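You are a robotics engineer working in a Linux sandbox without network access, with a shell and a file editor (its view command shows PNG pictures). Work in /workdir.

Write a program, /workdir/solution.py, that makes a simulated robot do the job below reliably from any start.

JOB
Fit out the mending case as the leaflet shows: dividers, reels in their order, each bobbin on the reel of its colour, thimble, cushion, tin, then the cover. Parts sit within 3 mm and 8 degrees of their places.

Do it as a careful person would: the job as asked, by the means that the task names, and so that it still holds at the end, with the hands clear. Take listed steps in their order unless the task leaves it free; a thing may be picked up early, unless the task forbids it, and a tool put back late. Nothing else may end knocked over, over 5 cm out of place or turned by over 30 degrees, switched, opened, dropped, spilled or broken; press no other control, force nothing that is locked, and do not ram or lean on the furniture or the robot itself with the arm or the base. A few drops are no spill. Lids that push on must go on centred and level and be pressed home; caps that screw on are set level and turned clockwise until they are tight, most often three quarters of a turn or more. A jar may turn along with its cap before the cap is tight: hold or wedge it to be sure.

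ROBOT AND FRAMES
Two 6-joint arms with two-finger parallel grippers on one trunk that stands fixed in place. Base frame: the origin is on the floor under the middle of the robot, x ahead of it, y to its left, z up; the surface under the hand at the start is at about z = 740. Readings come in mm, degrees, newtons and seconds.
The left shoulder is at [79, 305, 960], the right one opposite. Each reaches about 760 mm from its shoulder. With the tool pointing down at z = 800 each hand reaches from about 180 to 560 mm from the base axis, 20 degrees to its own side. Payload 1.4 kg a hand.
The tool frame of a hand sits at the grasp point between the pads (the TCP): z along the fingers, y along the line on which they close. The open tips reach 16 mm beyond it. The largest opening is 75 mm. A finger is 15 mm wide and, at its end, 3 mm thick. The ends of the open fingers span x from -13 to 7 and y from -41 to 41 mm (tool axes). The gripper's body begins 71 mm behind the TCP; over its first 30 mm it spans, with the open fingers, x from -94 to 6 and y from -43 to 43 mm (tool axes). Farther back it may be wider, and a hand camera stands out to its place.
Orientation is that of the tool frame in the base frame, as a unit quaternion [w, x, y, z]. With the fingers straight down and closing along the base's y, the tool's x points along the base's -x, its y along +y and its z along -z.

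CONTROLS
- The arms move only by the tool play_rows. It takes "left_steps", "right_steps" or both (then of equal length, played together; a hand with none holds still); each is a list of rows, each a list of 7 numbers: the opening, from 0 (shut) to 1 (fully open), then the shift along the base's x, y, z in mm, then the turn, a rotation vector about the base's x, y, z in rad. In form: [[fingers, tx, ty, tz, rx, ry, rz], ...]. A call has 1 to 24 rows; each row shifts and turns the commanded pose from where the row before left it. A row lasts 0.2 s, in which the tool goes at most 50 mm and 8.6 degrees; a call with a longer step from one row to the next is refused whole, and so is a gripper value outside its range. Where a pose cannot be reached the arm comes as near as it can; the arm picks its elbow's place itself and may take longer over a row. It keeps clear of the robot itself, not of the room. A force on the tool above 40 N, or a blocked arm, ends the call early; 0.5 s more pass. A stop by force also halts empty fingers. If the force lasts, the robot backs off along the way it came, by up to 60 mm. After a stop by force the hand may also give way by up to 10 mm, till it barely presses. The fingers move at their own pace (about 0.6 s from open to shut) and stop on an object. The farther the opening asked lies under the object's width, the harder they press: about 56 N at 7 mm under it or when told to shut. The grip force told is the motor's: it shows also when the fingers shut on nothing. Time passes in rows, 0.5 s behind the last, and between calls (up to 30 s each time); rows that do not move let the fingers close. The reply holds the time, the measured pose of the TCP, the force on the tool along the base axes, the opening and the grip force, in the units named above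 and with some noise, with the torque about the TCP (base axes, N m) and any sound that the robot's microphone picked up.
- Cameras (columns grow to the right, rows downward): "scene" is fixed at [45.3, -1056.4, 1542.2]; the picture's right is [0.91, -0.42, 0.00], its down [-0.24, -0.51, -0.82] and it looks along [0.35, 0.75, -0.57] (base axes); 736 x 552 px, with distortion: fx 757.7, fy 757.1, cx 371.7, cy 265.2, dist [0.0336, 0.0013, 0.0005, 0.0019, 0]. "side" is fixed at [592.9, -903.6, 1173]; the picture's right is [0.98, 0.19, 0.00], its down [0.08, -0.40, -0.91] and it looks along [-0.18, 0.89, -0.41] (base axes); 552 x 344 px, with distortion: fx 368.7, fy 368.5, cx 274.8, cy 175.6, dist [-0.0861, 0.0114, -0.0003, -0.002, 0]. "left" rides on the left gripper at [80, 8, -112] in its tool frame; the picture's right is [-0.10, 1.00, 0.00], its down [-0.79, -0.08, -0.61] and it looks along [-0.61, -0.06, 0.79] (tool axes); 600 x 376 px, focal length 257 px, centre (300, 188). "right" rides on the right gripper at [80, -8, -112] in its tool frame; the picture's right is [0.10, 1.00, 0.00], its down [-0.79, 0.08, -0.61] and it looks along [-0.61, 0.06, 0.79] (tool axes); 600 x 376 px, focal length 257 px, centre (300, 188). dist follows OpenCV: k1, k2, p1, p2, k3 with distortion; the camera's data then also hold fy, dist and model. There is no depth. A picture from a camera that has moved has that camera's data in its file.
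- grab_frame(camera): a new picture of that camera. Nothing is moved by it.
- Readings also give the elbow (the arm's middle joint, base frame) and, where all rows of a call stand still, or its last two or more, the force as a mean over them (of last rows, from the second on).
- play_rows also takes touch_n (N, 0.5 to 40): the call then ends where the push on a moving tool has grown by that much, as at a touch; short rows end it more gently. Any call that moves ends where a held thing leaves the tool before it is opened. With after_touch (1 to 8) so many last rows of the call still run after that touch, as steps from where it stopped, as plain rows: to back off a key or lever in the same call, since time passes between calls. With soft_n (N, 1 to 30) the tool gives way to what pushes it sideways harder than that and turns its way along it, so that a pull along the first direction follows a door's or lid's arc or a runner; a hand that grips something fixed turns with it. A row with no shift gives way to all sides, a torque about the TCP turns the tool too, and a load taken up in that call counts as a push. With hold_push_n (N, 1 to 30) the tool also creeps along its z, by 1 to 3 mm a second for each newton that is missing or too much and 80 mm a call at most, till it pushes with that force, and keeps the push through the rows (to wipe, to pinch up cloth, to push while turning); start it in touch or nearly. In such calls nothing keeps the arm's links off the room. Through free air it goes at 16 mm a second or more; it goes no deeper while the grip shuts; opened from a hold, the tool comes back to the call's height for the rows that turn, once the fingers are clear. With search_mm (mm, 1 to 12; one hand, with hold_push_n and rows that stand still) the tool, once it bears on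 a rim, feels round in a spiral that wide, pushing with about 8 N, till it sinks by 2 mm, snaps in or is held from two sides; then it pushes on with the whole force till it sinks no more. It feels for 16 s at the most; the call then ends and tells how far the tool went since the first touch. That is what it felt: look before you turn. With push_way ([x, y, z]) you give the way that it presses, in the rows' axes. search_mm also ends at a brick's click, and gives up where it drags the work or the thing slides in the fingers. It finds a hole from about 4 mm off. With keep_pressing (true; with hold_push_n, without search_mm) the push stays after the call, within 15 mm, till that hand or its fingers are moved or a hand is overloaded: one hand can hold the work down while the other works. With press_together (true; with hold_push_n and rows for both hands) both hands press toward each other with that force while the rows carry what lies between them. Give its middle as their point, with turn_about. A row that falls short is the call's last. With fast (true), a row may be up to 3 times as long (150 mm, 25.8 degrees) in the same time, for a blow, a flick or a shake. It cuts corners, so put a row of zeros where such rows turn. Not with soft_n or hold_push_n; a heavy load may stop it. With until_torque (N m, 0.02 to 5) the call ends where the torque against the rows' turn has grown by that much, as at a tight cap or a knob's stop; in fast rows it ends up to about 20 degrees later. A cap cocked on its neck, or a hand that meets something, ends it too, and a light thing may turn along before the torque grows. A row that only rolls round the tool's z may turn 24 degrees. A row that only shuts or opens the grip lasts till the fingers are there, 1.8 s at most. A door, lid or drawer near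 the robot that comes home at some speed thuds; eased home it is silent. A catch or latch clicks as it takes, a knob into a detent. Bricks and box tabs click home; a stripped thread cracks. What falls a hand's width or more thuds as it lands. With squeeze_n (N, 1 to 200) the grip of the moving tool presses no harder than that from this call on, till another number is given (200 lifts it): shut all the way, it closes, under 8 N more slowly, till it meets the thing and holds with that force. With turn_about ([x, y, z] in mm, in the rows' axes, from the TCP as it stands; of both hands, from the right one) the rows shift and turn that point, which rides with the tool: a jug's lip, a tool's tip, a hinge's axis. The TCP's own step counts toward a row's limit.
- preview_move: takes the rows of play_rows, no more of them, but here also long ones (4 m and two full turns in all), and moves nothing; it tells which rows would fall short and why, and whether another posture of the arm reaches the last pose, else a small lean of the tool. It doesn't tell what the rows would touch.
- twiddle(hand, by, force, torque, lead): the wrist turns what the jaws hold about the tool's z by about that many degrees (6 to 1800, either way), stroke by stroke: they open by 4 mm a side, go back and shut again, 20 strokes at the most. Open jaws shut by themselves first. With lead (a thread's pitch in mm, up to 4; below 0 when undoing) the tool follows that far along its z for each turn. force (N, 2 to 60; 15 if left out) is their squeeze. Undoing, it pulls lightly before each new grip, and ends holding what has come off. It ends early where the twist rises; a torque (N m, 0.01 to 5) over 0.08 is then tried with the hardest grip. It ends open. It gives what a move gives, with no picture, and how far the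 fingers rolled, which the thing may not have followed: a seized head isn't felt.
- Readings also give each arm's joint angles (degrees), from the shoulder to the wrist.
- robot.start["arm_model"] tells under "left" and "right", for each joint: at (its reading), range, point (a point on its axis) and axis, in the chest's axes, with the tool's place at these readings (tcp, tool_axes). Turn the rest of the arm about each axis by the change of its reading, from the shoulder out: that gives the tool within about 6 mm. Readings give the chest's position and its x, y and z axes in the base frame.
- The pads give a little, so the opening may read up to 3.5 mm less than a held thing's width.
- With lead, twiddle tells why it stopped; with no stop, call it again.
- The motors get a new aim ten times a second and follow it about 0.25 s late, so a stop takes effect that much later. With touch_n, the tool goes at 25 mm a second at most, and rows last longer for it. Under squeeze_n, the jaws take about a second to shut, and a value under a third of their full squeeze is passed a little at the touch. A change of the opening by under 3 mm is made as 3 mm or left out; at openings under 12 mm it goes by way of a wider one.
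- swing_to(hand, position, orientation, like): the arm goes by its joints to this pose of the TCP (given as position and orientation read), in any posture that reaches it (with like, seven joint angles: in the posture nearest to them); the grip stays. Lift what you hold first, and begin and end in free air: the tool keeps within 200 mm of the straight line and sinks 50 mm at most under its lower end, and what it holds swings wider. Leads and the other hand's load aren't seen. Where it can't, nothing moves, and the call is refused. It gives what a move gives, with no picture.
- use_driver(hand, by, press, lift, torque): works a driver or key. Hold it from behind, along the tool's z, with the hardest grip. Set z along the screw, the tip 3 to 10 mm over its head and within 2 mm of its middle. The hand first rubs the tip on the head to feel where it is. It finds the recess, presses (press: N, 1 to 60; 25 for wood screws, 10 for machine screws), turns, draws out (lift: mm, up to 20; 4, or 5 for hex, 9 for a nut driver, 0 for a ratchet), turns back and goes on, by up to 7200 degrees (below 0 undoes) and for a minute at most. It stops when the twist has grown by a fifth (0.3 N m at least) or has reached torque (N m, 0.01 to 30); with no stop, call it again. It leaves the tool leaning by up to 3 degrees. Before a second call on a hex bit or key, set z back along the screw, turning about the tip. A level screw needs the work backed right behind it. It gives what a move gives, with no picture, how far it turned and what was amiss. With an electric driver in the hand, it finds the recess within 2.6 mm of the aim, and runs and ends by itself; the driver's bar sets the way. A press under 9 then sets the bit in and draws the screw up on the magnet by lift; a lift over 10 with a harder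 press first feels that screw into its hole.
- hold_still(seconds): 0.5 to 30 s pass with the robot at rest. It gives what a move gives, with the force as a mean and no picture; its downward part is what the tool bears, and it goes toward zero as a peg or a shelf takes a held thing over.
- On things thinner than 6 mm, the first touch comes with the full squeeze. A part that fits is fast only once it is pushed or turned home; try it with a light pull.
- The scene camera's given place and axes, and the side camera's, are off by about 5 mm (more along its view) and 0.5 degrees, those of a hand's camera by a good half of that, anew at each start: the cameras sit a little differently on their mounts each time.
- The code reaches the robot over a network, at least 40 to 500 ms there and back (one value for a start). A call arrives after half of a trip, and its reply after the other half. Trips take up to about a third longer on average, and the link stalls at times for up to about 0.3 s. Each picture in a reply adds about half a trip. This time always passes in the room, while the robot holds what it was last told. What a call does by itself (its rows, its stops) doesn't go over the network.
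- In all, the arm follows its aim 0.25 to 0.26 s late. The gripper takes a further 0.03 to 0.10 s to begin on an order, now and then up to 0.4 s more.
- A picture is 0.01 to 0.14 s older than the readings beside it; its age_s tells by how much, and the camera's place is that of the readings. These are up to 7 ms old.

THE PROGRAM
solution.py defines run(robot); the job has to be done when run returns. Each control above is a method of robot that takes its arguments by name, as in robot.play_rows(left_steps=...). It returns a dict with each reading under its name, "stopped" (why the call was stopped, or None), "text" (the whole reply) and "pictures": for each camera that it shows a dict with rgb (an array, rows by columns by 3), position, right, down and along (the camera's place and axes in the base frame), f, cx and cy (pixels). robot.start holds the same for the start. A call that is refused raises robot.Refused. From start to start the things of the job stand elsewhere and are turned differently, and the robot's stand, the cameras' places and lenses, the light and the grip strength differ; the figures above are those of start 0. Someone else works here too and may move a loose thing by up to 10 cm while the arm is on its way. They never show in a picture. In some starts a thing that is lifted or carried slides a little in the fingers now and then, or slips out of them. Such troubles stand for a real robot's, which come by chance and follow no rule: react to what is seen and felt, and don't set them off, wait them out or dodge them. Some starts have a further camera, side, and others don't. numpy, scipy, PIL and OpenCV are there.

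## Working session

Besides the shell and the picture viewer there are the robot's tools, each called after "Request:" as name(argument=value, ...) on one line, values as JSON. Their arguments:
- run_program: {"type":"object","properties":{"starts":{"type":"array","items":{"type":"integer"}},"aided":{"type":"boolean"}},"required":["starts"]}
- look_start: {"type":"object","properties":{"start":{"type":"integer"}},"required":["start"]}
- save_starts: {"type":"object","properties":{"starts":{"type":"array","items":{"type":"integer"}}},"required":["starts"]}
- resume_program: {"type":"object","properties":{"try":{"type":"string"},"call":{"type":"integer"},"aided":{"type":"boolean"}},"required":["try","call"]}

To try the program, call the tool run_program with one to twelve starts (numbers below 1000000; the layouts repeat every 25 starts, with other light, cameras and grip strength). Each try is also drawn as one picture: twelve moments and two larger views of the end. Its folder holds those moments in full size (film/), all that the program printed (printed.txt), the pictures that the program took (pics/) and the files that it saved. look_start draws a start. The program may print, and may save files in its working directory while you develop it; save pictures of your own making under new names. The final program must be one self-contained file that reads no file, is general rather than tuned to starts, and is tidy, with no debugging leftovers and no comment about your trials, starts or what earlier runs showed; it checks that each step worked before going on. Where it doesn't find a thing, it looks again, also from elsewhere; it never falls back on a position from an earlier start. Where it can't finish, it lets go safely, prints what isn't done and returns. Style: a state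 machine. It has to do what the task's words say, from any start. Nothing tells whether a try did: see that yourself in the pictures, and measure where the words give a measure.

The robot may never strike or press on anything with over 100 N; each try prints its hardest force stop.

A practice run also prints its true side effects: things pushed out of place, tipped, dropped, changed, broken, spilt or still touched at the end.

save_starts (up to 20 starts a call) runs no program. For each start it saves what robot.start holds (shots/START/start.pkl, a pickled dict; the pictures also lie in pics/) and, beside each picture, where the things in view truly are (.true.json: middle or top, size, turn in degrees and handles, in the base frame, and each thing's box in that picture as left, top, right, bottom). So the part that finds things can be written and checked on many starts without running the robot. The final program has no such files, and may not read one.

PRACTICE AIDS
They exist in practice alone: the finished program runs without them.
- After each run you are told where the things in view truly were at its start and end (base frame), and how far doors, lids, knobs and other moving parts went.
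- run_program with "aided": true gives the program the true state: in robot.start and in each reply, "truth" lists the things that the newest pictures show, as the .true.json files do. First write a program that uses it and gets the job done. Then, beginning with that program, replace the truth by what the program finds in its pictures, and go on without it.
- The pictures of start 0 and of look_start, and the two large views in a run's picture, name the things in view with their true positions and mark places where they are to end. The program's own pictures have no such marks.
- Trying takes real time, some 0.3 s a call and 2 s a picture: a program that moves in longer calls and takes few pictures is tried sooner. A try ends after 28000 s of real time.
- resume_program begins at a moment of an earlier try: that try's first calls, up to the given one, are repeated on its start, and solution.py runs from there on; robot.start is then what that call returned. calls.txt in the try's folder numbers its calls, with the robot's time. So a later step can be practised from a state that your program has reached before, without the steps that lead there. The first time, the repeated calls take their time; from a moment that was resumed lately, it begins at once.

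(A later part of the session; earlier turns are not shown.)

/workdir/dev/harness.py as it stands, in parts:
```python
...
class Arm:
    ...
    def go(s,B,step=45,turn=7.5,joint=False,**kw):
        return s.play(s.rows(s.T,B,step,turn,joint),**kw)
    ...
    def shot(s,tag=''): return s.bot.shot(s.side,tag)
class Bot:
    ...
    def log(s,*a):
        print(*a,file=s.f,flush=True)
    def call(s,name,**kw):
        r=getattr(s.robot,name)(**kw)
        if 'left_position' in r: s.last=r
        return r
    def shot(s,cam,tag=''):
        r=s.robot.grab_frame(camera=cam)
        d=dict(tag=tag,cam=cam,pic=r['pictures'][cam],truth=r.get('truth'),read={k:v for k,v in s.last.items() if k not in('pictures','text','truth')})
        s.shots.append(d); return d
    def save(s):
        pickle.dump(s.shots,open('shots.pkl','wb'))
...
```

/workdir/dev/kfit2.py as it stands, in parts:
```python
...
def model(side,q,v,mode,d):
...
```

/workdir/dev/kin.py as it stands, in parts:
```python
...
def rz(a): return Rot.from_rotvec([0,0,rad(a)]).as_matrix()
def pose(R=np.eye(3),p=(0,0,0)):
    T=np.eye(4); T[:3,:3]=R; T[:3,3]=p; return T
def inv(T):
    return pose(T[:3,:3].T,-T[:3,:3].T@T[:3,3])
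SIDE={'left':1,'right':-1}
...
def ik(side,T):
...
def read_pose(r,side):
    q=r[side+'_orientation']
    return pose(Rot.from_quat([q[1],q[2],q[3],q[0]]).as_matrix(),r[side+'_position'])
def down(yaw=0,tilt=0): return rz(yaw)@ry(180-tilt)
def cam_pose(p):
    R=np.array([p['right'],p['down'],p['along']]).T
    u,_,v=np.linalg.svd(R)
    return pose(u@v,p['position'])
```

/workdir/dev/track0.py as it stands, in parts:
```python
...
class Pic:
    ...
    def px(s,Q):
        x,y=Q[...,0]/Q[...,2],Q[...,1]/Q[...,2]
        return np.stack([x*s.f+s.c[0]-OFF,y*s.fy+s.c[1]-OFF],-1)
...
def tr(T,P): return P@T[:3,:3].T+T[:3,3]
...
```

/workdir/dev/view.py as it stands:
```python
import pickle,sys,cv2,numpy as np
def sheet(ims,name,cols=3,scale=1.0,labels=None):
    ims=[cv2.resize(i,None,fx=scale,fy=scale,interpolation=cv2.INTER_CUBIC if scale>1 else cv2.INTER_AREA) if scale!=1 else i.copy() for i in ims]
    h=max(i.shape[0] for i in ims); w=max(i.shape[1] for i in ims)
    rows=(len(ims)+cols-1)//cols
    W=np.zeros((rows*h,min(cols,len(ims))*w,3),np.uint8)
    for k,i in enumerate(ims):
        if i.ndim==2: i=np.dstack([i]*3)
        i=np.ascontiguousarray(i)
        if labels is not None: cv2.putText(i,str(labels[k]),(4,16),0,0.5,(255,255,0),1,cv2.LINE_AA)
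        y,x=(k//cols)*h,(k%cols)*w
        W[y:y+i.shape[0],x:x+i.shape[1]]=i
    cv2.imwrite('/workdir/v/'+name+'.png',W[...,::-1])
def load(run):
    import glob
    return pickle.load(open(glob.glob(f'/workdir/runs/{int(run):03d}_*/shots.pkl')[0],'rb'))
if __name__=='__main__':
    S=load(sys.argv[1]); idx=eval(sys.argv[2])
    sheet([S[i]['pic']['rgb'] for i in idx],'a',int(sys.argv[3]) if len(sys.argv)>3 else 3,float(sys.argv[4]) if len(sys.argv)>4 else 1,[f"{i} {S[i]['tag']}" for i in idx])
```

View /workdir/v/a.png

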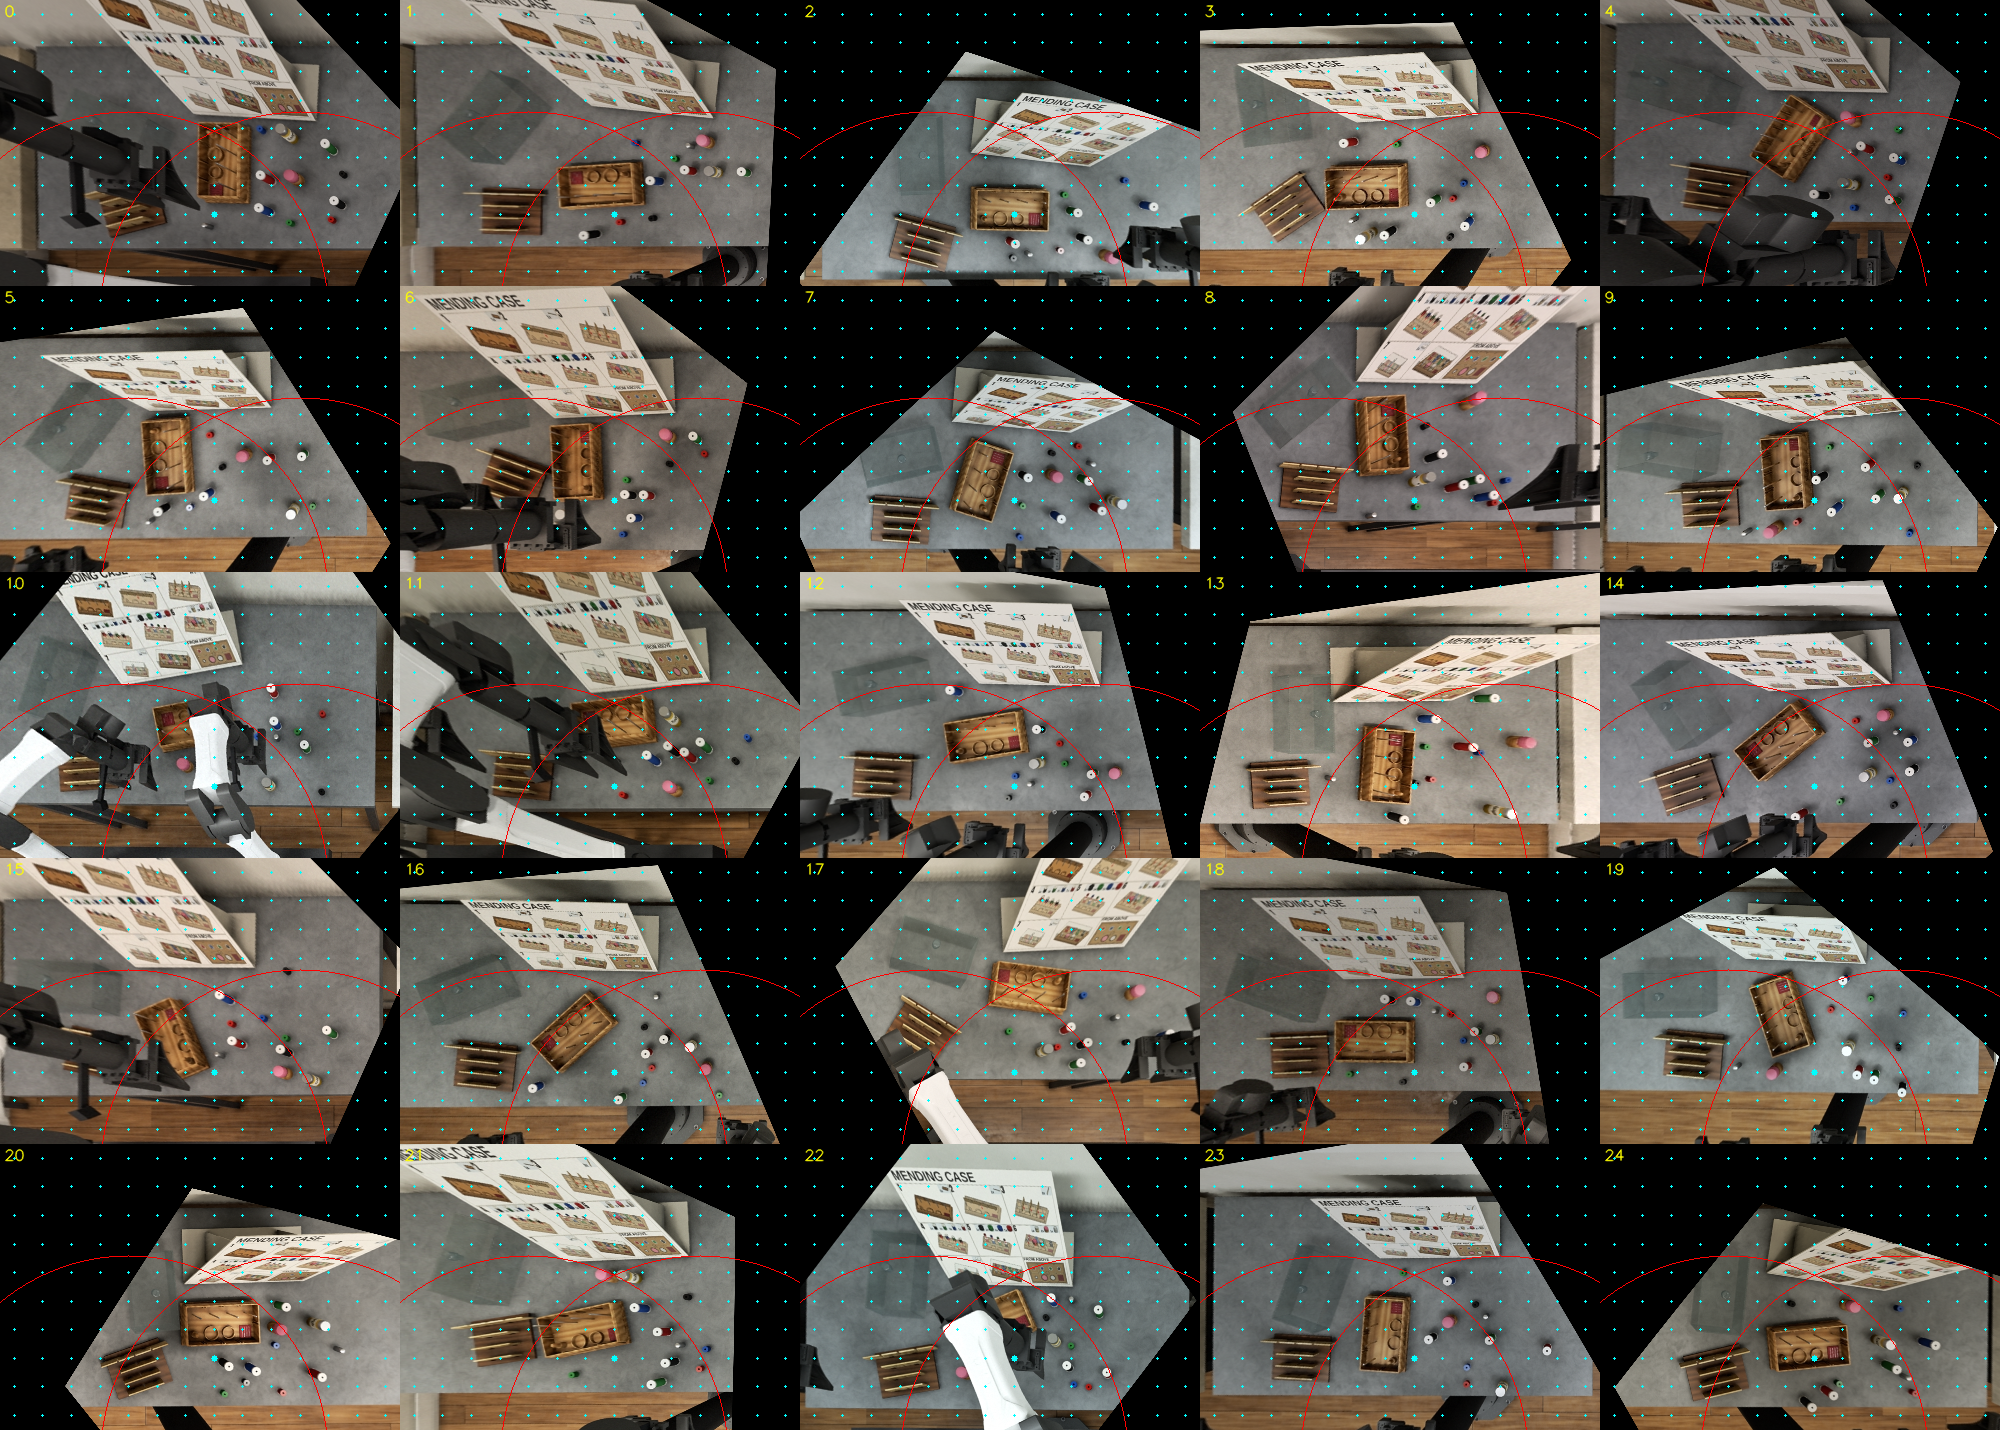

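```bash
cd /workdir
cat > solution.py <<'EOF'
import sys,os
sys.path.insert(0,'/workdir/dev')
from harness import *
def run(robot):
    b=Bot(robot)
    T={t['name']:t for t in robot.start['truth']}
    L,R=b.left,b.right
    def look(A,p,yaw,tilt=0,tag=''):
        B=pose(down(yaw,tilt),p); q,d=ik(A.side,B)
        if d>512 or abs(q[3])>87 or abs(q[5])>115: b.log('skip',p,yaw,q,d); return
        A.go(B,joint=True); b.call('hold_still',seconds=0.5); A.shot(tag)
    L.go(pose(down(20),[270,400,960]),joint=True)
    look(R,[380,-50,900],20,10,'case')
    for n,h in (('black cotton reel',38),('red bobbin',12),('thimble',23),('pin cushion',41),('button tin',46)):
        c=np.array(T[n]['centre']); yaw=deg(np.arctan2(c[1]+300,c[0]-60))+(-60 if c[1]>-100 else 0); d=rz(yaw)@[1,0,0]
        look(R,[*(c+30*d)[:2],850],yaw,0,n)
        look(R,[*(c+30*d)[:2],812],yaw,0,n)
        look(R,[*(c+10*d)[:2],812],yaw,30,n)
        look(R,[*(c+10*d)[:2],850],yaw,0,n)
    R.go(pose(down(-20),[270,-400,960]),joint=True)
    look(L,[400,120,900],-30,10,'case')
    for p,yaw,tilt in [([560,360,930],0,25),([600,360,900],0,30),([560,400,880],0,20),([560,420,880],45,15),([560,300,880],-45,15),([520,360,870],0,5),([560,250,900],60,10),([570,380,880],90,0)]:
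        look(L,p,yaw,tilt,'cover')
    for p,yaw,tilt in [([380,305,830],-15,0),([340,300,815],-15,25),([330,250,815],-105,0),([330,380,815],75,0),([330,320,900],-105,0)]:
        look(L,[p[0],p[1],900],yaw,tilt,'rack'); look(L,p,yaw,tilt,'rack')
    b.save()
EOF
```

```text
(no output)
```

Request:
run_program(starts=[2], aided=true)

```text
start 2: the program ran to its end; ended at 113 s after 116 calls; force stops 0; side effects: none; picture: runs/007_start2/film.png
truly, at the start (base frame, mm): mending case middle [430.0, 22.0, 771.0], turned -91.0 degrees; long divider middle [371.0, 305.0, 758.0], turned -105.0 degrees; short divider middle [255.0, 335.0, 758.0], turned -105.0 degrees; short divider middle [293.0, 325.0, 758.0], turned -105.0 degrees; short divider middle [332.0, 315.0, 758.0], turned -105.0 degrees; red cotton reel middle [318.0, 16.0, 759.0], turned 164.0 degrees; red bobbin middle [286.0, -158.0, 746.0], turned -21.0 degrees; blue cotton reel middle [444.0, -452.0, 759.0], turned -163.0 degrees; blue bobbin middle [530.0, -385.0, 746.0], turned 9.0 degrees; green cotton reel middle [423.0, -195.0, 759.0], turned -142.0 degrees; green bobbin middle [479.0, -173.0, 746.0], turned -44.0 degrees; black cotton reel middle [332.0, -229.0, 759.0], turned -133.0 degrees; black bobbin middle [259.0, 7.0, 746.0], turned -114.0 degrees; thimble middle [275.0, -45.0, 751.0], turned 156.0 degrees; pin cushion middle [268.0, -319.0, 760.0], turned 124.0 degrees; button tin middle [264.0, -471.0, 763.0], turned 172.0 degrees
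truly, at the end (base frame, mm): mending case middle [430.0, 22.0, 771.0], turned -91.0 degrees; long divider middle [371.0, 305.0, 758.0], turned -105.0 degrees; short divider middle [255.0, 335.0, 758.0], turned -105.0 degrees; short divider middle [293.0, 325.0, 758.0], turned -105.0 degrees; short divider middle [332.0, 315.0, 758.0], turned -105.0 degrees; red cotton reel middle [318.0, 16.0, 759.0], turned 164.0 degrees; red bobbin middle [286.0, -158.0, 746.0], turned -21.0 degrees; blue cotton reel middle [444.0, -452.0, 759.0], turned -163.0 degrees; blue bobbin middle [530.0, -385.0, 746.0], turned 9.0 degrees; green cotton reel middle [423.0, -195.0, 759.0], turned -142.0 degrees; green bobbin middle [479.0, -173.0, 746.0], turned -44.0 degrees; black cotton reel middle [332.0, -229.0, 759.0], turned -133.0 degrees; black bobbin middle [259.0, 7.0, 746.0], turned -114.0 degrees; thimble middle [275.0, -45.0, 751.0], turned 156.0 degrees; pin cushion middle [268.0, -319.0, 760.0], turned 124.0 degrees; button tin middle [264.0, -471.0, 763.0], turned 172.0 degrees
```

```bash
cd /workdir/dev; cat ../runs/007_start2/log.txt; cat > t2.py <<'EOF'
from track0 import *
from view import *
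S=load(7); ims=[]
T={t['name']:t for t in S[0]['truth']}
for i,s in enumerate(S):
    if s['tag'] in('case','cover','rack'): continue
    c=[t for t in s['truth'] if t['name']==s['tag']][0]['centre']
    p=Pic(s['pic']); u=p.px(tr(inv(p.T),np.array(c)))+[2,6]
    ims.append(cv2.getRectSubPix(p.rgb,(90,90),tuple(map(float,u))))
sheet([ims[k] for k in range(len(ims)) if k%4 in(1,2)],'a',5,3.6)
print([ (i,s['tag']) for i,s in enumerate(S) if s['tag'] in('case','cover','rack')])
sheet([s['pic']['rgb'] for s in S if s['tag']=='cover'][:6],'b',3,1)
EOF
python3 t2.py
```

```text
skip [560, 250, 900] 60 [ -4.23  69.02  13.76  92.84  -9.   -63.88] 517.2443333098435
skip [570, 380, 880] 90 [ 13.67  72.38  13.76  93.86   0.   -76.33] 529.6959193327866
[(0, 'case'), (21, 'case'), (22, 'cover'), (23, 'cover'), (24, 'cover'), (25, 'cover'), (26, 'cover'), (27, 'cover'), (28, 'rack'), (29, 'rack'), (30, 'rack'), (31, 'rack'), (32, 'rack'), (33, 'rack'), (34, 'rack'), (35, 'rack'), (36, 'rack'), (37, 'rack')]
```

View /workdir/v/a.png

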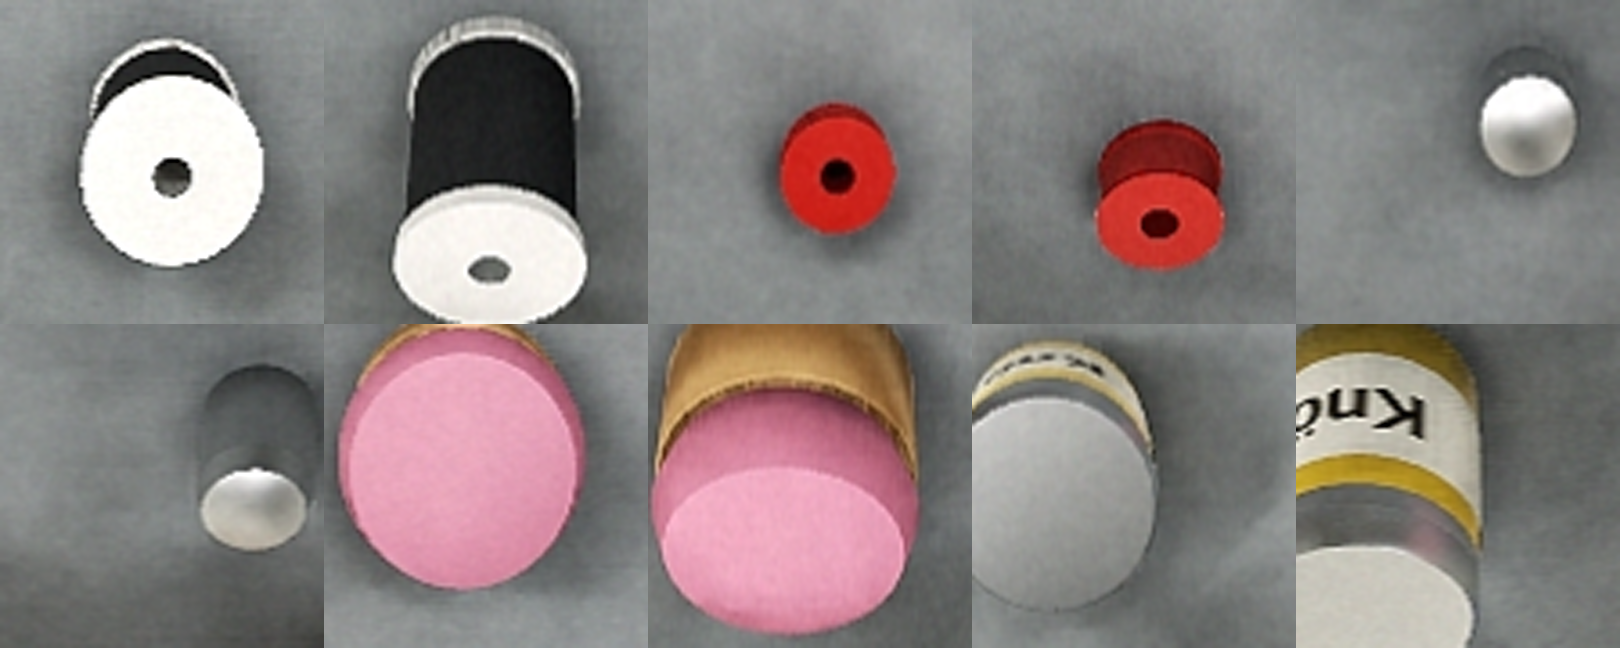

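View /workdir/v/b.png

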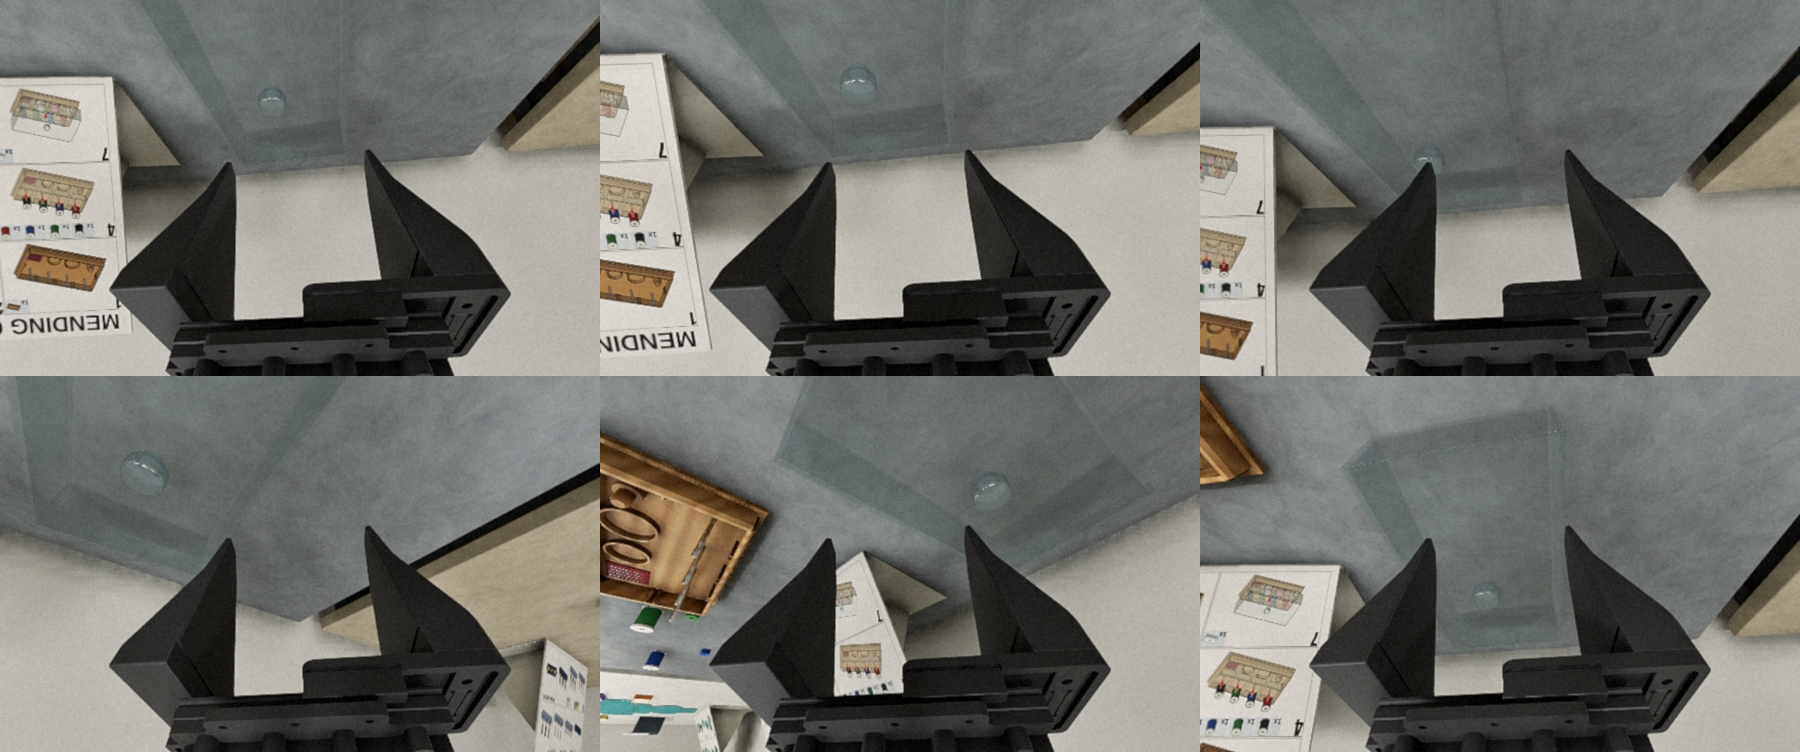

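```bash
cd /workdir/dev; cat > t3.py <<'EOF'
from track0 import *
from view import *
np.set_printoptions(precision=3,suppress=True,linewidth=200)
for st in (24,21):
  S=pickle.load(open(f'../runs/006_start{st}/shots.pkl','rb'))
  for side in SIDE:
    X=np.array([inv(read_pose(s['read'],side))@cam_pose(s['pic']) for s in S if s['cam']==side])
    print(side,X[:,:3,3].mean(0),X[:,:3,3].std(0),Rot.from_matrix(X[:,:3,:3]).mean().as_matrix().T.ravel(),Rot.from_matrix(X[:,:3,:3]).mean().as_euler('ZYX',degrees=True))
ims=[]
for side in SIDE:
    D=[pickle.load(open(f'../shots/{s}/start.pkl','rb')) for s in range(25)]
    X=np.array([inv(read_pose(d,side))@cam_pose(d['pictures'][side]) for d in D])
    X=pose(Rot.from_matrix(X[:,:3,:3]).mean().as_matrix(),X[:,:3,3].mean(0)); print(side,X[:3,3],X[:3,:3].T.ravel(),{(d['pictures'][side]['f'],d['pictures'][side]['cx']) for d in D})
    m=np.mean([(cv2.GaussianBlur(d['pictures'][side]['rgb'],(0,0),.7).max(2)<0.55*np.median(d['pictures'][side]['rgb'][60:150])) for d in D],0).astype(np.float32)
    p=Pic(D[0]['pictures'][side]); res=.2
    def plane(o,ex,lo,hi):
        a,b=np.meshgrid(np.arange(lo,hi,res),np.arange(-75,25,res)); P=np.array(o)+a[...,None]*ex+b[...,None]*[0,0,1]
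        u=p.px(tr(inv(X),P)).astype(np.float32); return a,b,cv2.remap(m,u[...,0],u[...,1],cv2.INTER_LINEAR)
    a,b,im=plane([6,0,0],[0,1,0],-90,90)
    for z in (19,18,17,16,15,14,12,10,5,0,-10,-20,-30,-40,-50,-55,-60):
        r=im[int((z+75)/res)]>.5; e=a[0][1:][r[1:]!=r[:-1]]
        # inner edges carried along the ray on to the planes y=+-37.5
        out=[]
        for y in e:
            P=np.array([6,y,z]); d=P-X[:3,3]; t=(np.sign(y)*37.5-X[1,3])/d[1]; out.append((X[:3,3]+t*d)[[0,2]].round(1))
        print(z,e.round(1),out[1:3] if len(e)==4 else '')
    ims.append((m*255).astype(np.uint8))
sheet(ims,'a',2)
EOF
python3 t3.py
```

```text
left [  79.501    7.766 -111.806] [0.456 0.646 0.237] [-0.098  0.995  0.    -0.787 -0.077 -0.613 -0.61  -0.06   0.79 ] [ 95.598  -0.005 -37.779]
right [  80.05    -7.905 -111.119] [0.427 0.289 0.249] [ 0.098  0.995  0.001 -0.787  0.077 -0.612 -0.609  0.059  0.791] [ 84.399  -0.03  -37.755]
left [  79.73     8.058 -111.83 ] [0.521 0.595 0.212] [-0.097  0.995  0.    -0.787 -0.077 -0.612 -0.609 -0.06   0.791] [ 95.595  -0.005 -37.709]
right [  80.047   -7.858 -111.082] [0.328 0.351 0.211] [ 0.097  0.995 -0.    -0.787  0.077 -0.612 -0.609  0.06   0.791] [ 84.426   0.019 -37.715]
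left [  80.04     7.538 -112.072] [-0.097  0.995 -0.    -0.787 -0.077 -0.612 -0.609 -0.059  0.791] {(256.8, 300.0)}
19 [] 
18 [] 
17 [] 
16 [] 
15 [] 
14 [] 
12 [-40.  -39.8  38.8  39.6] [array([9.6, 6. ]), array([9.1, 6.8])]
10 [-40.2 -37.8  37.6  40.6] [array([6.5, 9.2]), array([6.2, 9.6])]
5 [-42.  -34.6  36.2  41.8] [array([ 0.9, 13.1]), array([ 2.6, 10.3])]
0 [-42.2 -32.4  35.   42.6] [array([-3.5, 14.3]), array([-0.7, 10.2])]
-10 [-44.  -30.2  33.4  44.4] [array([-8.3,  9.7]), array([-5.7,  6.2])]
-20 [-47.8 -28.   31.6  47.8] [array([-13.8,   4.6]), array([-12.2,   2.6])]
-30 [-51.2 -26.2  30.8  51.8] [array([-18.8,  -2.5]), array([-15.3,  -6.4])]
-40 [-56.4 -24.4  29.4  55.8] [array([-24.4, -10.4]), array([-21.4, -13.3])]
-50 [-60.  -22.6  28.2  60. ] [array([-30.6, -19.3]), array([-27.3, -22.1])]
-55 [-61.8 -21.8  27.6  60.6] [array([-33.6, -24.5]), array([-30.5, -26.8])]
-60 [-59.  -20.8  27.   60.6] [array([-37.6, -29.3]), array([-33.9, -31.9])]
right [  79.988   -7.895 -110.937] [ 0.098  0.995  0.    -0.787  0.078 -0.612 -0.609  0.059  0.791] {(256.8, 300.0)}
19 [] 
18 [] 
17 [] 
16 [] 
15 [] 
14 [] 
12 [-40.  -39.6 -39.  -38.4  39.4  40.4] 
10 [-40.8 -37.4  37.   41.6] [array([ 5.7, 10.4]), array([ 5.2, 11.3])]
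5 [-42.  -36.   34.8  42.4] [array([ 2.1, 11.2]), array([ 1.3, 12.3])]
0 [-42.8 -34.4  33.2  42.8] [array([-2.7, 13. ]), array([-1.7, 11.6])]
-10 [-44.8 -32.4  30.8  44.8] [array([-9.4, 11. ]), array([-6.8,  7.5])]
-20 [-48.  -31.2  28.8  48.6] [array([-14. ,   4.6]), array([-11.5,   1.6])]
-30 [-51.6 -29.8  26.8  52.4] [array([-20. ,  -1.5]), array([-16.8,  -5. ])]
-40 [-55.8 -28.8  24.8  57. ] [array([-24.8, -10.5]), array([-22.7, -12.4])]
-50 [-59.4 -27.4  23.   61. ] [array([-32.3, -18.4]), array([-28.7, -21.4])]
-55 [-60.  -27.   22.2  62.4] [array([-34.7, -24.3]), array([-31.6, -26.6])]
-60 [-59.8 -26.4  21.2  60.8] [array([-38.4, -29.4]), array([-35.5, -31.5])]
```

View /workdir/v/a.png

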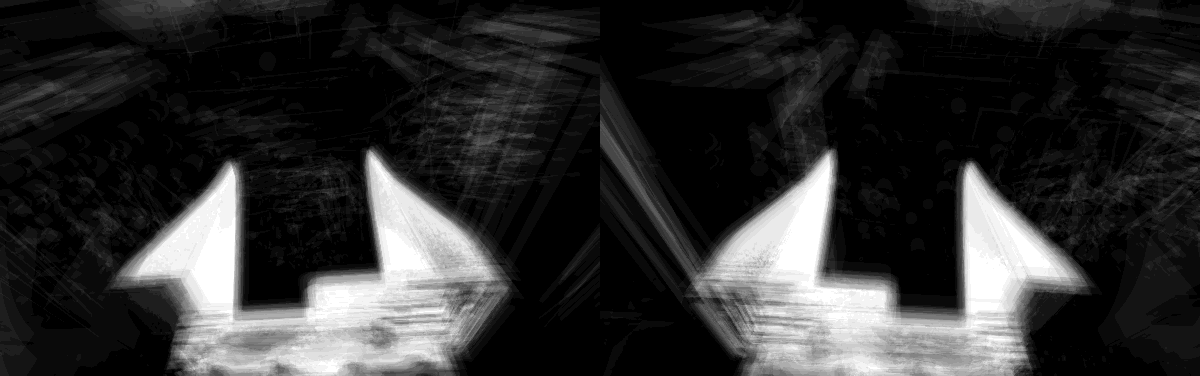

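```bash
mkdir -p /workdir/dev/src; cd /workdir/dev/src; cat > 10_geometry.py <<'EOF'
# ---------------------------------------------------------------- geometry

EX, EY, EZ = np.eye(3)
TABLE = 740.0


def turn(axis, degrees):
    return Rotation.from_rotvec(np.multiply.outer(degrees, axis), degrees=True).as_matrix()


def pose(position=(0, 0, 0), rotation=np.eye(3)):
    matrix = np.eye(4)
    matrix[:3, :3], matrix[:3, 3] = rotation, position
    return matrix


def standing(x, y, yaw=0.0, z=TABLE):
    return pose((x, y, z), turn(EZ, yaw))


def shifted(frame, offset):
    return pose(frame[:3, 3] + offset, frame[:3, :3])


def yaw_of(frame):
    return np.degrees(np.arctan2(frame[1, 0], frame[0, 0]))


def lean_of(frame):
    return np.degrees(np.arccos(np.clip(frame[2, 2], -1, 1)))


def wrap(degrees, period=360):
    return (degrees + period / 2) % period - period / 2


def inv(frame):
    return np.linalg.inv(frame)


def apply(frame, points):
    return np.asarray(points, float) @ frame[:3, :3].T + frame[:3, 3]


def from_twist(twist):
    """The pose for a turn (rotation vector, degrees) and a shift (mm)."""
    return pose(twist[3:], Rotation.from_rotvec(twist[:3], degrees=True).as_matrix())


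def to_twist(frame):
    angles = Rotation.from_matrix(frame[..., :3, :3]).as_rotvec(degrees=True)
    return np.concatenate([angles, frame[..., :3, 3]], -1)


def unit(vectors):
    return vectors / np.maximum(norm(vectors, axis=-1, keepdims=True), 1e-9)


def ring_directions(count):
    angles = np.arange(count) * 2 * np.pi / count
    return np.stack([np.cos(angles), np.sin(angles), np.zeros(count)], 1)


class Solid:
    """A convex body, as its corners and the planes of its faces."""

    def __init__(self, corners, planes=None):
        self.corners = np.asarray(corners, float)
        if planes is None:
            planes = np.unique(ConvexHull(self.corners).equations.round(5), axis=0)
        self.planes = planes

    @classmethod
    def box(cls, x, y, z):
        return cls(list(itertools.product(x, y, z)))

    @classmethod
    def round(cls, radius, z, centre=(0, 0)):
        rim = radius * ring_directions(16) + (*centre, 0)
        return cls(np.concatenate([rim + height * EZ for height in z]))

    def at(self, frame):
        return Solid(apply(frame, self.corners), self.planes @ inv(frame))

    def distance(self, points):
        return (points @ self.planes[:, :3].T + self.planes[:, 3]).max(-1)

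    def hides(self, points, eye, margin=0.0):
        """Which of the points it hides from the eye, when it is grown by the margin."""
        height = points @ self.planes[:, :3].T + self.planes[:, 3] - margin
        slope = unit(eye - points) @ self.planes[:, :3].T
        crossing = -height / np.where(np.abs(slope) < 1e-9, 1e-9, slope)
        enter = np.where(slope < 0, crossing, 0).max(1)
        leave = np.where(slope >= 0, crossing, np.inf).min(1)
        return np.minimum(leave, norm(eye - points, axis=1)) > np.maximum(enter, 0) + 0.3


def placed(solids, frame):
    return [solid.at(frame) for solid in solids]
EOF
cat > 00_head.py <<'EOF'
"""Fit out the mending case as its leaflet shows."""
import itertools

import cv2
import numpy as np
from numpy.linalg import norm
from scipy.optimize import least_squares
from scipy.spatial import ConvexHull
from scipy.spatial.transform import Rotation
EOF
cat > 20_vision.py <<'EOF'
# ---------------------------------------------------------------- pictures and edge fitting

# Mixes of red, green and blue, in units of the table's grey, that rise across an edge.
BRIGHT = np.array([0.4, 0.5, 0.1])
WOODY = np.array([0.9, 0.1, -0.9])
LIT_WOOD = np.array([0.9, 0.25, -0.65])
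CRIMSON = np.array([0.6, -1.0, 0.2])
ANY_CHANGE = np.zeros(3)


class Picture:
    """A hand camera's picture, scaled so that the table is grey 1, with the camera's pose."""

    def __init__(self, data, camera, grey, hand):
        self.rgb = (data["rgb"] / grey).astype(np.float32)
        self.smooth = cv2.GaussianBlur(self.rgb, (0, 0), 0.6)
        self.camera, self.eye, self.to_camera = camera, camera[:3, 3], inv(camera)
        self.focal, self.centre = data["f"], np.array([data["cx"], data["cy"]]) - 0.5
        self.size = np.array(self.rgb.shape[1::-1])
        self.hand = hand

    def project(self, points):
        local = apply(self.to_camera, points)
        return local[..., :2] / np.maximum(local[..., 2:], 1.0) * self.focal + self.centre

    def on_plane(self, pixels, z):
        flat = (np.asarray(pixels, float) - self.centre) / self.focal
        rays = np.concatenate([flat, np.ones_like(flat[..., :1])], -1) @ self.camera[:3, :3].T
        return self.eye + rays * (z - self.eye[2]) / np.minimum(rays[..., 2:], -1e-3)

    def shows(self, points, others=(), margin=1.5):
        """Which points lie inside the picture and behind neither the hand nor the others."""
        pixels = self.project(points)
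        shown = ((pixels > 2) & (pixels < self.size - 3)).all(1)
        for solid in [*self.hand, *others]:
            if shown.any():
                shown[shown] = ~solid.hides(points[shown], self.eye, margin)
        return shown

    def sample(self, pixels, image=None):
        pixels = pixels.astype(np.float32)
        return cv2.remap(self.smooth if image is None else image, pixels[..., 0], pixels[..., 1],
                         cv2.INTER_CUBIC, borderMode=cv2.BORDER_REPLICATE)

    def mask(self, solids, grow=0):
        mask = np.zeros(self.size[::-1], np.uint8)
        for solid in solids:
            if apply(self.to_camera, solid.corners)[:, 2].min() > 5:
                outline = cv2.convexHull(self.project(solid.corners).round().astype(np.int32))
                cv2.fillConvexPoly(mask, outline, 1)
        return cv2.dilate(mask, np.ones((2 * grow + 1,) * 2, np.uint8)) > 0


def edge_samples(points, along, inward, colour, faces):
    """Rows of: point, direction, way into its own face, colour mix, two normals to be faced."""
    fields = np.broadcast_arrays(points, along, inward, colour, faces[0], faces[-1])
    return np.stack(fields, 1).astype(float)


def line(start, end, inward, colour, faces=(EZ,), step=4.0):
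    start, end = np.array(start, float), np.array(end, float)
    count = max(1, round(norm(end - start) / step))
    points = start + np.outer((np.arange(count) + 0.5) / count, end - start)
    return edge_samples(points, unit(end - start), inward, colour, faces)


def circle(centre, radius, inward, colour, faces=((0, 1),), count=36):
    """A level circle; inward and the normals are given as (outward, upward) pairs."""
    out = ring_directions(count)
    inward, *faces = [a * out + b * EZ for a, b in (inward, *faces)]
    return edge_samples(centre + radius * out, np.cross(EZ, out), inward, colour, faces)


def rectangle(x, y, z, inward, colour, faces=((0, 1),), step=4.0):
    """A level rectangle; inward and the normals are given as (outward, upward) pairs."""
    corners = [(x[0], y[0], z), (x[1], y[0], z), (x[1], y[1], z), (x[0], y[1], z)]
    sides = []
    for k, out in enumerate((-EY, EX, EY, -EX)):
        way, *normals = [a * out + b * EZ for a, b in (inward, *faces)]
        sides.append(line(corners[k], corners[(k + 1) % 4], way, colour, normals, step))
    return np.concatenate(sides)


class Model:
    """A rigid thing: its edges, the solids that hide some of them, and its round flanks."""

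    def __init__(self, edges, solids=(), flanks=()):
        self.edges, self.solids, self.flanks = np.concatenate(edges), list(solids), flanks

    def edges_seen_from(self, eye):
        edges = [self.edges]
        for (r0, z0), (r1, z1), colour in self.flanks:
            spread = np.degrees(np.arccos(min(1.0, r0 / max(norm(eye[:2]), 1e-6))))
            for side in (-1, 1):
                out = turn(EZ, side * spread) @ unit(eye * (1, 1, 0))
                edges.append(line(r0 * out + z0 * EZ, r1 * out + z1 * EZ, -out, colour,
                                  (unit(eye),), 2.0))
        edges = np.concatenate(edges)
        facing = (edges[:, 4:] * unit(eye - edges[:, 0])[:, None]).sum(2)
        edges = edges[(facing > 0.02).all(1)]
        for solid in self.solids:
            edges = edges[~solid.hides(edges[:, 0], eye)]
        return edges


def find_edges(picture, edges, frame, reach):
    """Search up to reach pixels across each edge sample: place, normal, strength."""
    pixels, along, inward = (picture.project(apply(frame, edges[:, 0] + 0.1 * way))
                             for way in (0, edges[:, 1], edges[:, 2]))
    along = unit(along - pixels)
    normal = along[:, ::-1] * (-1, 1)
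    normal *= np.where(((inward - pixels) * normal).sum(1) < 0, -1, 1)[:, None]
    step = 0.25 if reach < 5 else 0.5
    across = np.arange(-reach - 1, reach + 1.01, step)
    profile = np.mean([picture.sample((pixels + k * along)[:, None]
                                      + across[:, None] * normal[:, None])
                       for k in (-1.5, 0, 1.5)], 0)
    span = round(1 / step)
    change, across = profile[:, span:] - profile[:, :-span], across[span // 2:-span // 2]
    rise = np.where(edges[:, 3].any(1)[:, None], (change * edges[:, None, 3]).sum(2),
                    norm(change, axis=2) / np.sqrt(3))
    low, mid, high = rise[:, :-2], rise[:, 1:-1], rise[:, 2:]
    merit = np.where((mid >= low) & (mid > high), np.maximum(mid, 0), 0)
    best = (np.arange(len(edges)), np.argmax(merit * np.exp(-(across[1:-1] / reach) ** 2), 1))
    bend = np.minimum(low[best] - 2 * mid[best] + high[best], -1e-9)
    offset = across[1:-1][best[1]] + step * np.clip((low[best] - high[best]) / bend / 2, -1, 1)
    return pixels + offset[:, None] * normal, normal, merit[best]


class Fit:
    """A model's pose, fitted to the edges in pictures.

    spread is how far the guess may be off (degrees, mm, in the model's axes); support is the
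    share of the edge samples in view that were found, and count their number.
    """

    def __init__(self, pictures, model, guess, spread, reaches=(6, 3, 2), others=(), faint=0.05):
        self.pose, self.support, self.count = guess, 0.0, 0
        self.information = np.zeros((6, 6))
        prior = np.diag(1 / np.square(np.asarray(spread, float)))
        for reach in reaches:
            found, in_view = self._measure(pictures, model, reach, others, faint)
            if not found:
                self.support, self.count = 0.0, 0
                return
            for scale in np.maximum(0.5, reach * np.array([0.5, 0.3, 0.2, 0.15])):
                error, slope, trust = map(np.concatenate, zip(*map(self._errors, found)))
                weight = trust / (1 + (error / scale) ** 2) ** 2 / max(1.0, 2 * scale) ** 2
                self.information = (slope.T * weight) @ slope
                pull = slope.T @ (weight * error) + prior @ to_twist(inv(guess) @ self.pose)
                self.pose = self.pose @ from_twist(-np.linalg.solve(self.information + prior, pull))
            self.count = int((np.abs(error) < 0.8).sum())
            self.support = self.count / in_view

    def _measure(self, pictures, model, reach, others, faint):
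        found, in_view = [], 0
        for picture in pictures:
            edges = model.edges_seen_from(apply(inv(self.pose), picture.eye))
            edges = edges[picture.shows(apply(self.pose, edges[:, 0]), others)]
            in_view += len(edges)
            if len(edges):
                pixels, normal, strength = find_edges(picture, edges, self.pose, reach)
                keep = strength > faint / 2
                trust = np.minimum(1, strength / (3 * faint))
                if keep.any():
                    found.append((picture, edges[keep, 0], pixels[keep], normal[keep], trust[keep]))
        return found, in_view

    def _errors(self, found):
        picture, points, pixels, normal, trust = found
        to_camera = picture.to_camera @ self.pose
        local = apply(to_camera, points)
        flat = local[:, :2] / local[:, 2:]
        error = ((flat * picture.focal + picture.centre - pixels) * normal).sum(1)
        push = np.c_[normal, -(flat * normal).sum(1)] * picture.focal / local[:, 2:]
        push = push @ to_camera[:3, :3]
        return error, np.c_[np.radians(np.cross(points, push)), push], trust
EOF
cd ..; cat > lib.py <<'EOF'
import glob as _g,os as _o
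for _f in sorted(_g.glob('/workdir/dev/src/*.py')): exec(compile(open(_f).read(),_f,'exec'))
import pickle
from view import sheet,load
np.set_printoptions(precision=2,suppress=True,linewidth=200)
def campose(p):
    R=np.array([p['right'],p['down'],p['along']]).T
    return pose(p['position'],Rotation.from_matrix(R).as_matrix())
def overlay(pic,items,scale=2,box=None,gain=110):
    """items: (model,frame,colour[,others])"""
    if box is None: box=(0,0,*pic.size)
    x0,y0,x1,y1=[int(v) for v in box]; x0=max(x0,0); y0=max(y0,0)
    img=cv2.resize(np.clip(pic.rgb[y0:y1,x0:x1]*gain,0,255).astype(np.uint8),None,fx=scale,fy=scale,interpolation=cv2.INTER_CUBIC)
    for model,frame,col,*o in items:
        if isinstance(model,np.ndarray): P=apply(frame,model)
        else:
            e=model.edges_seen_from(apply(inv(frame),pic.eye)); P=apply(frame,e[:,0]); P=P[pic.shows(P,*o)]
        for u in (pic.project(P)-[x0,y0]+.5)*scale-.5:
            if np.abs(u).max()<1e4: cv2.circle(img,(int(u[0]*16),int(u[1]*16)),14,col,-1,cv2.LINE_AA,4)
    return img
def around(pic,point,r=45):
    u=pic.project(np.array(point,float)); u=np.clip(u,r,pic.size-r); return (*(u-r),*(u+r))
def param_fit(builder,G,keys,obs,reaches=(4,3,2,2,1.5),faint=.05,prior=.02):
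    """obs: list of [pictures, pose, spread]; edges index must be stable under parameter changes"""
    G=dict(G); G0=dict(G)
    for reach in reaches:
        m=builder(G); data=[]
        for o in obs:
            o.append(o[1]) if len(o)==3 else None
            o[1]=Fit(o[0],m,o[1],o[2],(reach,),faint=faint).pose
            d=[]
            for p in o[0]:
                eye=apply(inv(o[1]),p.eye); e=m.edges_seen_from(eye); e=e[p.shows(apply(o[1],e[:,0]))]
                if not len(e): continue
                u,n,s=find_edges(p,e,o[1],reach); k=s>faint/2
                dP=[]
                for key in keys:
                    g=dict(G); g[key]+=.01; m2=builder(g); m2.solids=[]; e2=m2.edges_seen_from(eye)
                    j=np.argmin(norm(e[:,None,0]-e2[None,:,0],axis=2)+norm(e[:,None,2]-e2[None,:,2],axis=2),1); x=(e2[j,0]-e[:,0])/.01; x[norm(x,axis=1)>5]=0; dP.append(x[k])
                d.append((p,e[k,0],u[k],n[k],np.minimum(1,s[k]/3/faint),np.array(dP)))
            data.append(d)
        def f(v):
            r=[(np.array([G[k]-G0[k] for k in keys])+v[:len(keys)])*prior]
            for i,(o,d) in enumerate(zip(obs,data)):
                T=o[1]@from_twist(v[len(keys)+6*i:][:6]); r.append(.3*to_twist(inv(o[3])@T)/o[2])
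                for p,P,u,n,w,dP in d: r.append(((p.project(apply(T,P+np.tensordot(v[:len(keys)],dP,1)))-u)*n).sum(1)*w)
            return np.concatenate(r)
        s=least_squares(f,np.zeros(len(keys)+6*len(obs)),loss='cauchy',f_scale=max(.4,reach/5),x_scale='jac',max_nfev=12)
        for k,x in zip(keys,s.x): G[k]+=x
        for i,o in enumerate(obs): o[1]=o[1]@from_twist(s.x[len(keys)+6*i:][:6])
    print('median',np.median(np.abs(s.fun)).round(3),{k:round(float(G[k]),2) for k in keys})
    return G
EOF
cat > t4.py <<'EOF'
from lib import *
from kin import read_pose
OZ=[10,5,0,-10,-20,-30,-40,-50]; IZ=[8,3,-4,-12,-20,-30]
G={f'o{z}':v for z,v in zip(OZ,[3.2,4.5,5.1,7,10.5,14.2,18.7,22.5])}; G.update({f'i{z}':v for z,v in zip(IZ,[-8,-13,-17.7,-23.3,-29.7,-36.4])}); G['tip']=13.
def build(g):
    E=[]
    for s in (-1,1):
        P=[(6,s*(37.5+g[f'o{z}']),z) for z in OZ]
        E+=[line(a,b,-s*EY,-BRIGHT,(-EZ,),2.1) for a,b in zip(P,P[1:])]
        P=[(g[f'i{z}'],s*37.5,z) for z in IZ]
        E+=[line(a,b,EX,-BRIGHT,(-EZ,),2.17) for a,b in zip(P,P[1:])]
        E+=[line((6,s*38.3,g['tip']),(6,s*39.5,g['tip']),-EZ,-BRIGHT,(-EZ,),.4)]
    return Model(E)
obs=[]
for side,sg in (('left',1),('right',-1)):
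    X=pose((80,8*sg,-111.5),Rotation.from_euler('ZYX',[90+5.6*sg,0,-37.73],degrees=True).as_matrix())
    for s in range(25):
        d=pickle.load(open(f'../shots/{s}/start.pkl','rb'))['pictures'][side]
        p=Picture(d,X,np.median(d['rgb'][60:150],(0,1)),[])
        f=Fit([p],build(G),np.eye(4),[.3,.3,.3,3,3,3],(10,6,3,2))
        if f.support>.6: obs.append([[p],f.pose,np.array([.25,.25,.25,3,3,3]),np.eye(4)])
print(len(obs))
G=param_fit(build,G,list(G),obs[::2],(2,1.5,1.5))
F=[Fit(o[0],build(G),np.eye(4),[.2,.2,.2,3,3,3],(10,6,3,2)) for o in obs]
T=np.array([to_twist(f.pose) for f in F]); print(T[:25].mean(0),T[25:].mean(0),T.std(0),np.array([f.support for f in F]))
sheet([overlay(o[0][0],[(build(G),f.pose,(0,255,0))],2,(100,130,520,320)) for o,f in list(zip(obs,F))[::12][:4]],'a',2)
EOF
python3 t4.py
```

```text
46
median 0.125 {'o10': 2.37, 'o5': 3.28, 'o0': 4.2, 'o-10': 5.78, 'o-20': 9.21, 'o-30': 13.56, 'o-40': 17.7, 'o-50': 21.82, 'i8': -13.59, 'i3': -18.11, 'i-4': -22.8, 'i-12': -27.78, 'i-20': -32.86, 'i-30': -39.21, 'tip': 12.95}
[ 0.02 -0.04 -0.02  1.56  0.63 -0.61] [-0.   -0.02  0.01  2.09 -0.18 -2.45] [0.08 0.05 0.05 2.34 1.63 2.76] [0.95 0.99 0.99 0.98 0.96 0.98 0.93 0.97 1.   1.   0.92 0.99 0.97 1.   0.99 0.99 0.99 0.99 0.99 0.53 0.99 0.98 0.98 0.98 0.99 0.94 0.99 0.99 0.97 1.   0.99 0.73 0.89 0.91 0.98 0.94 0.99 0.97 0.98
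 0.98 1.   0.87 0.97 0.81 1.   1.  ]
```

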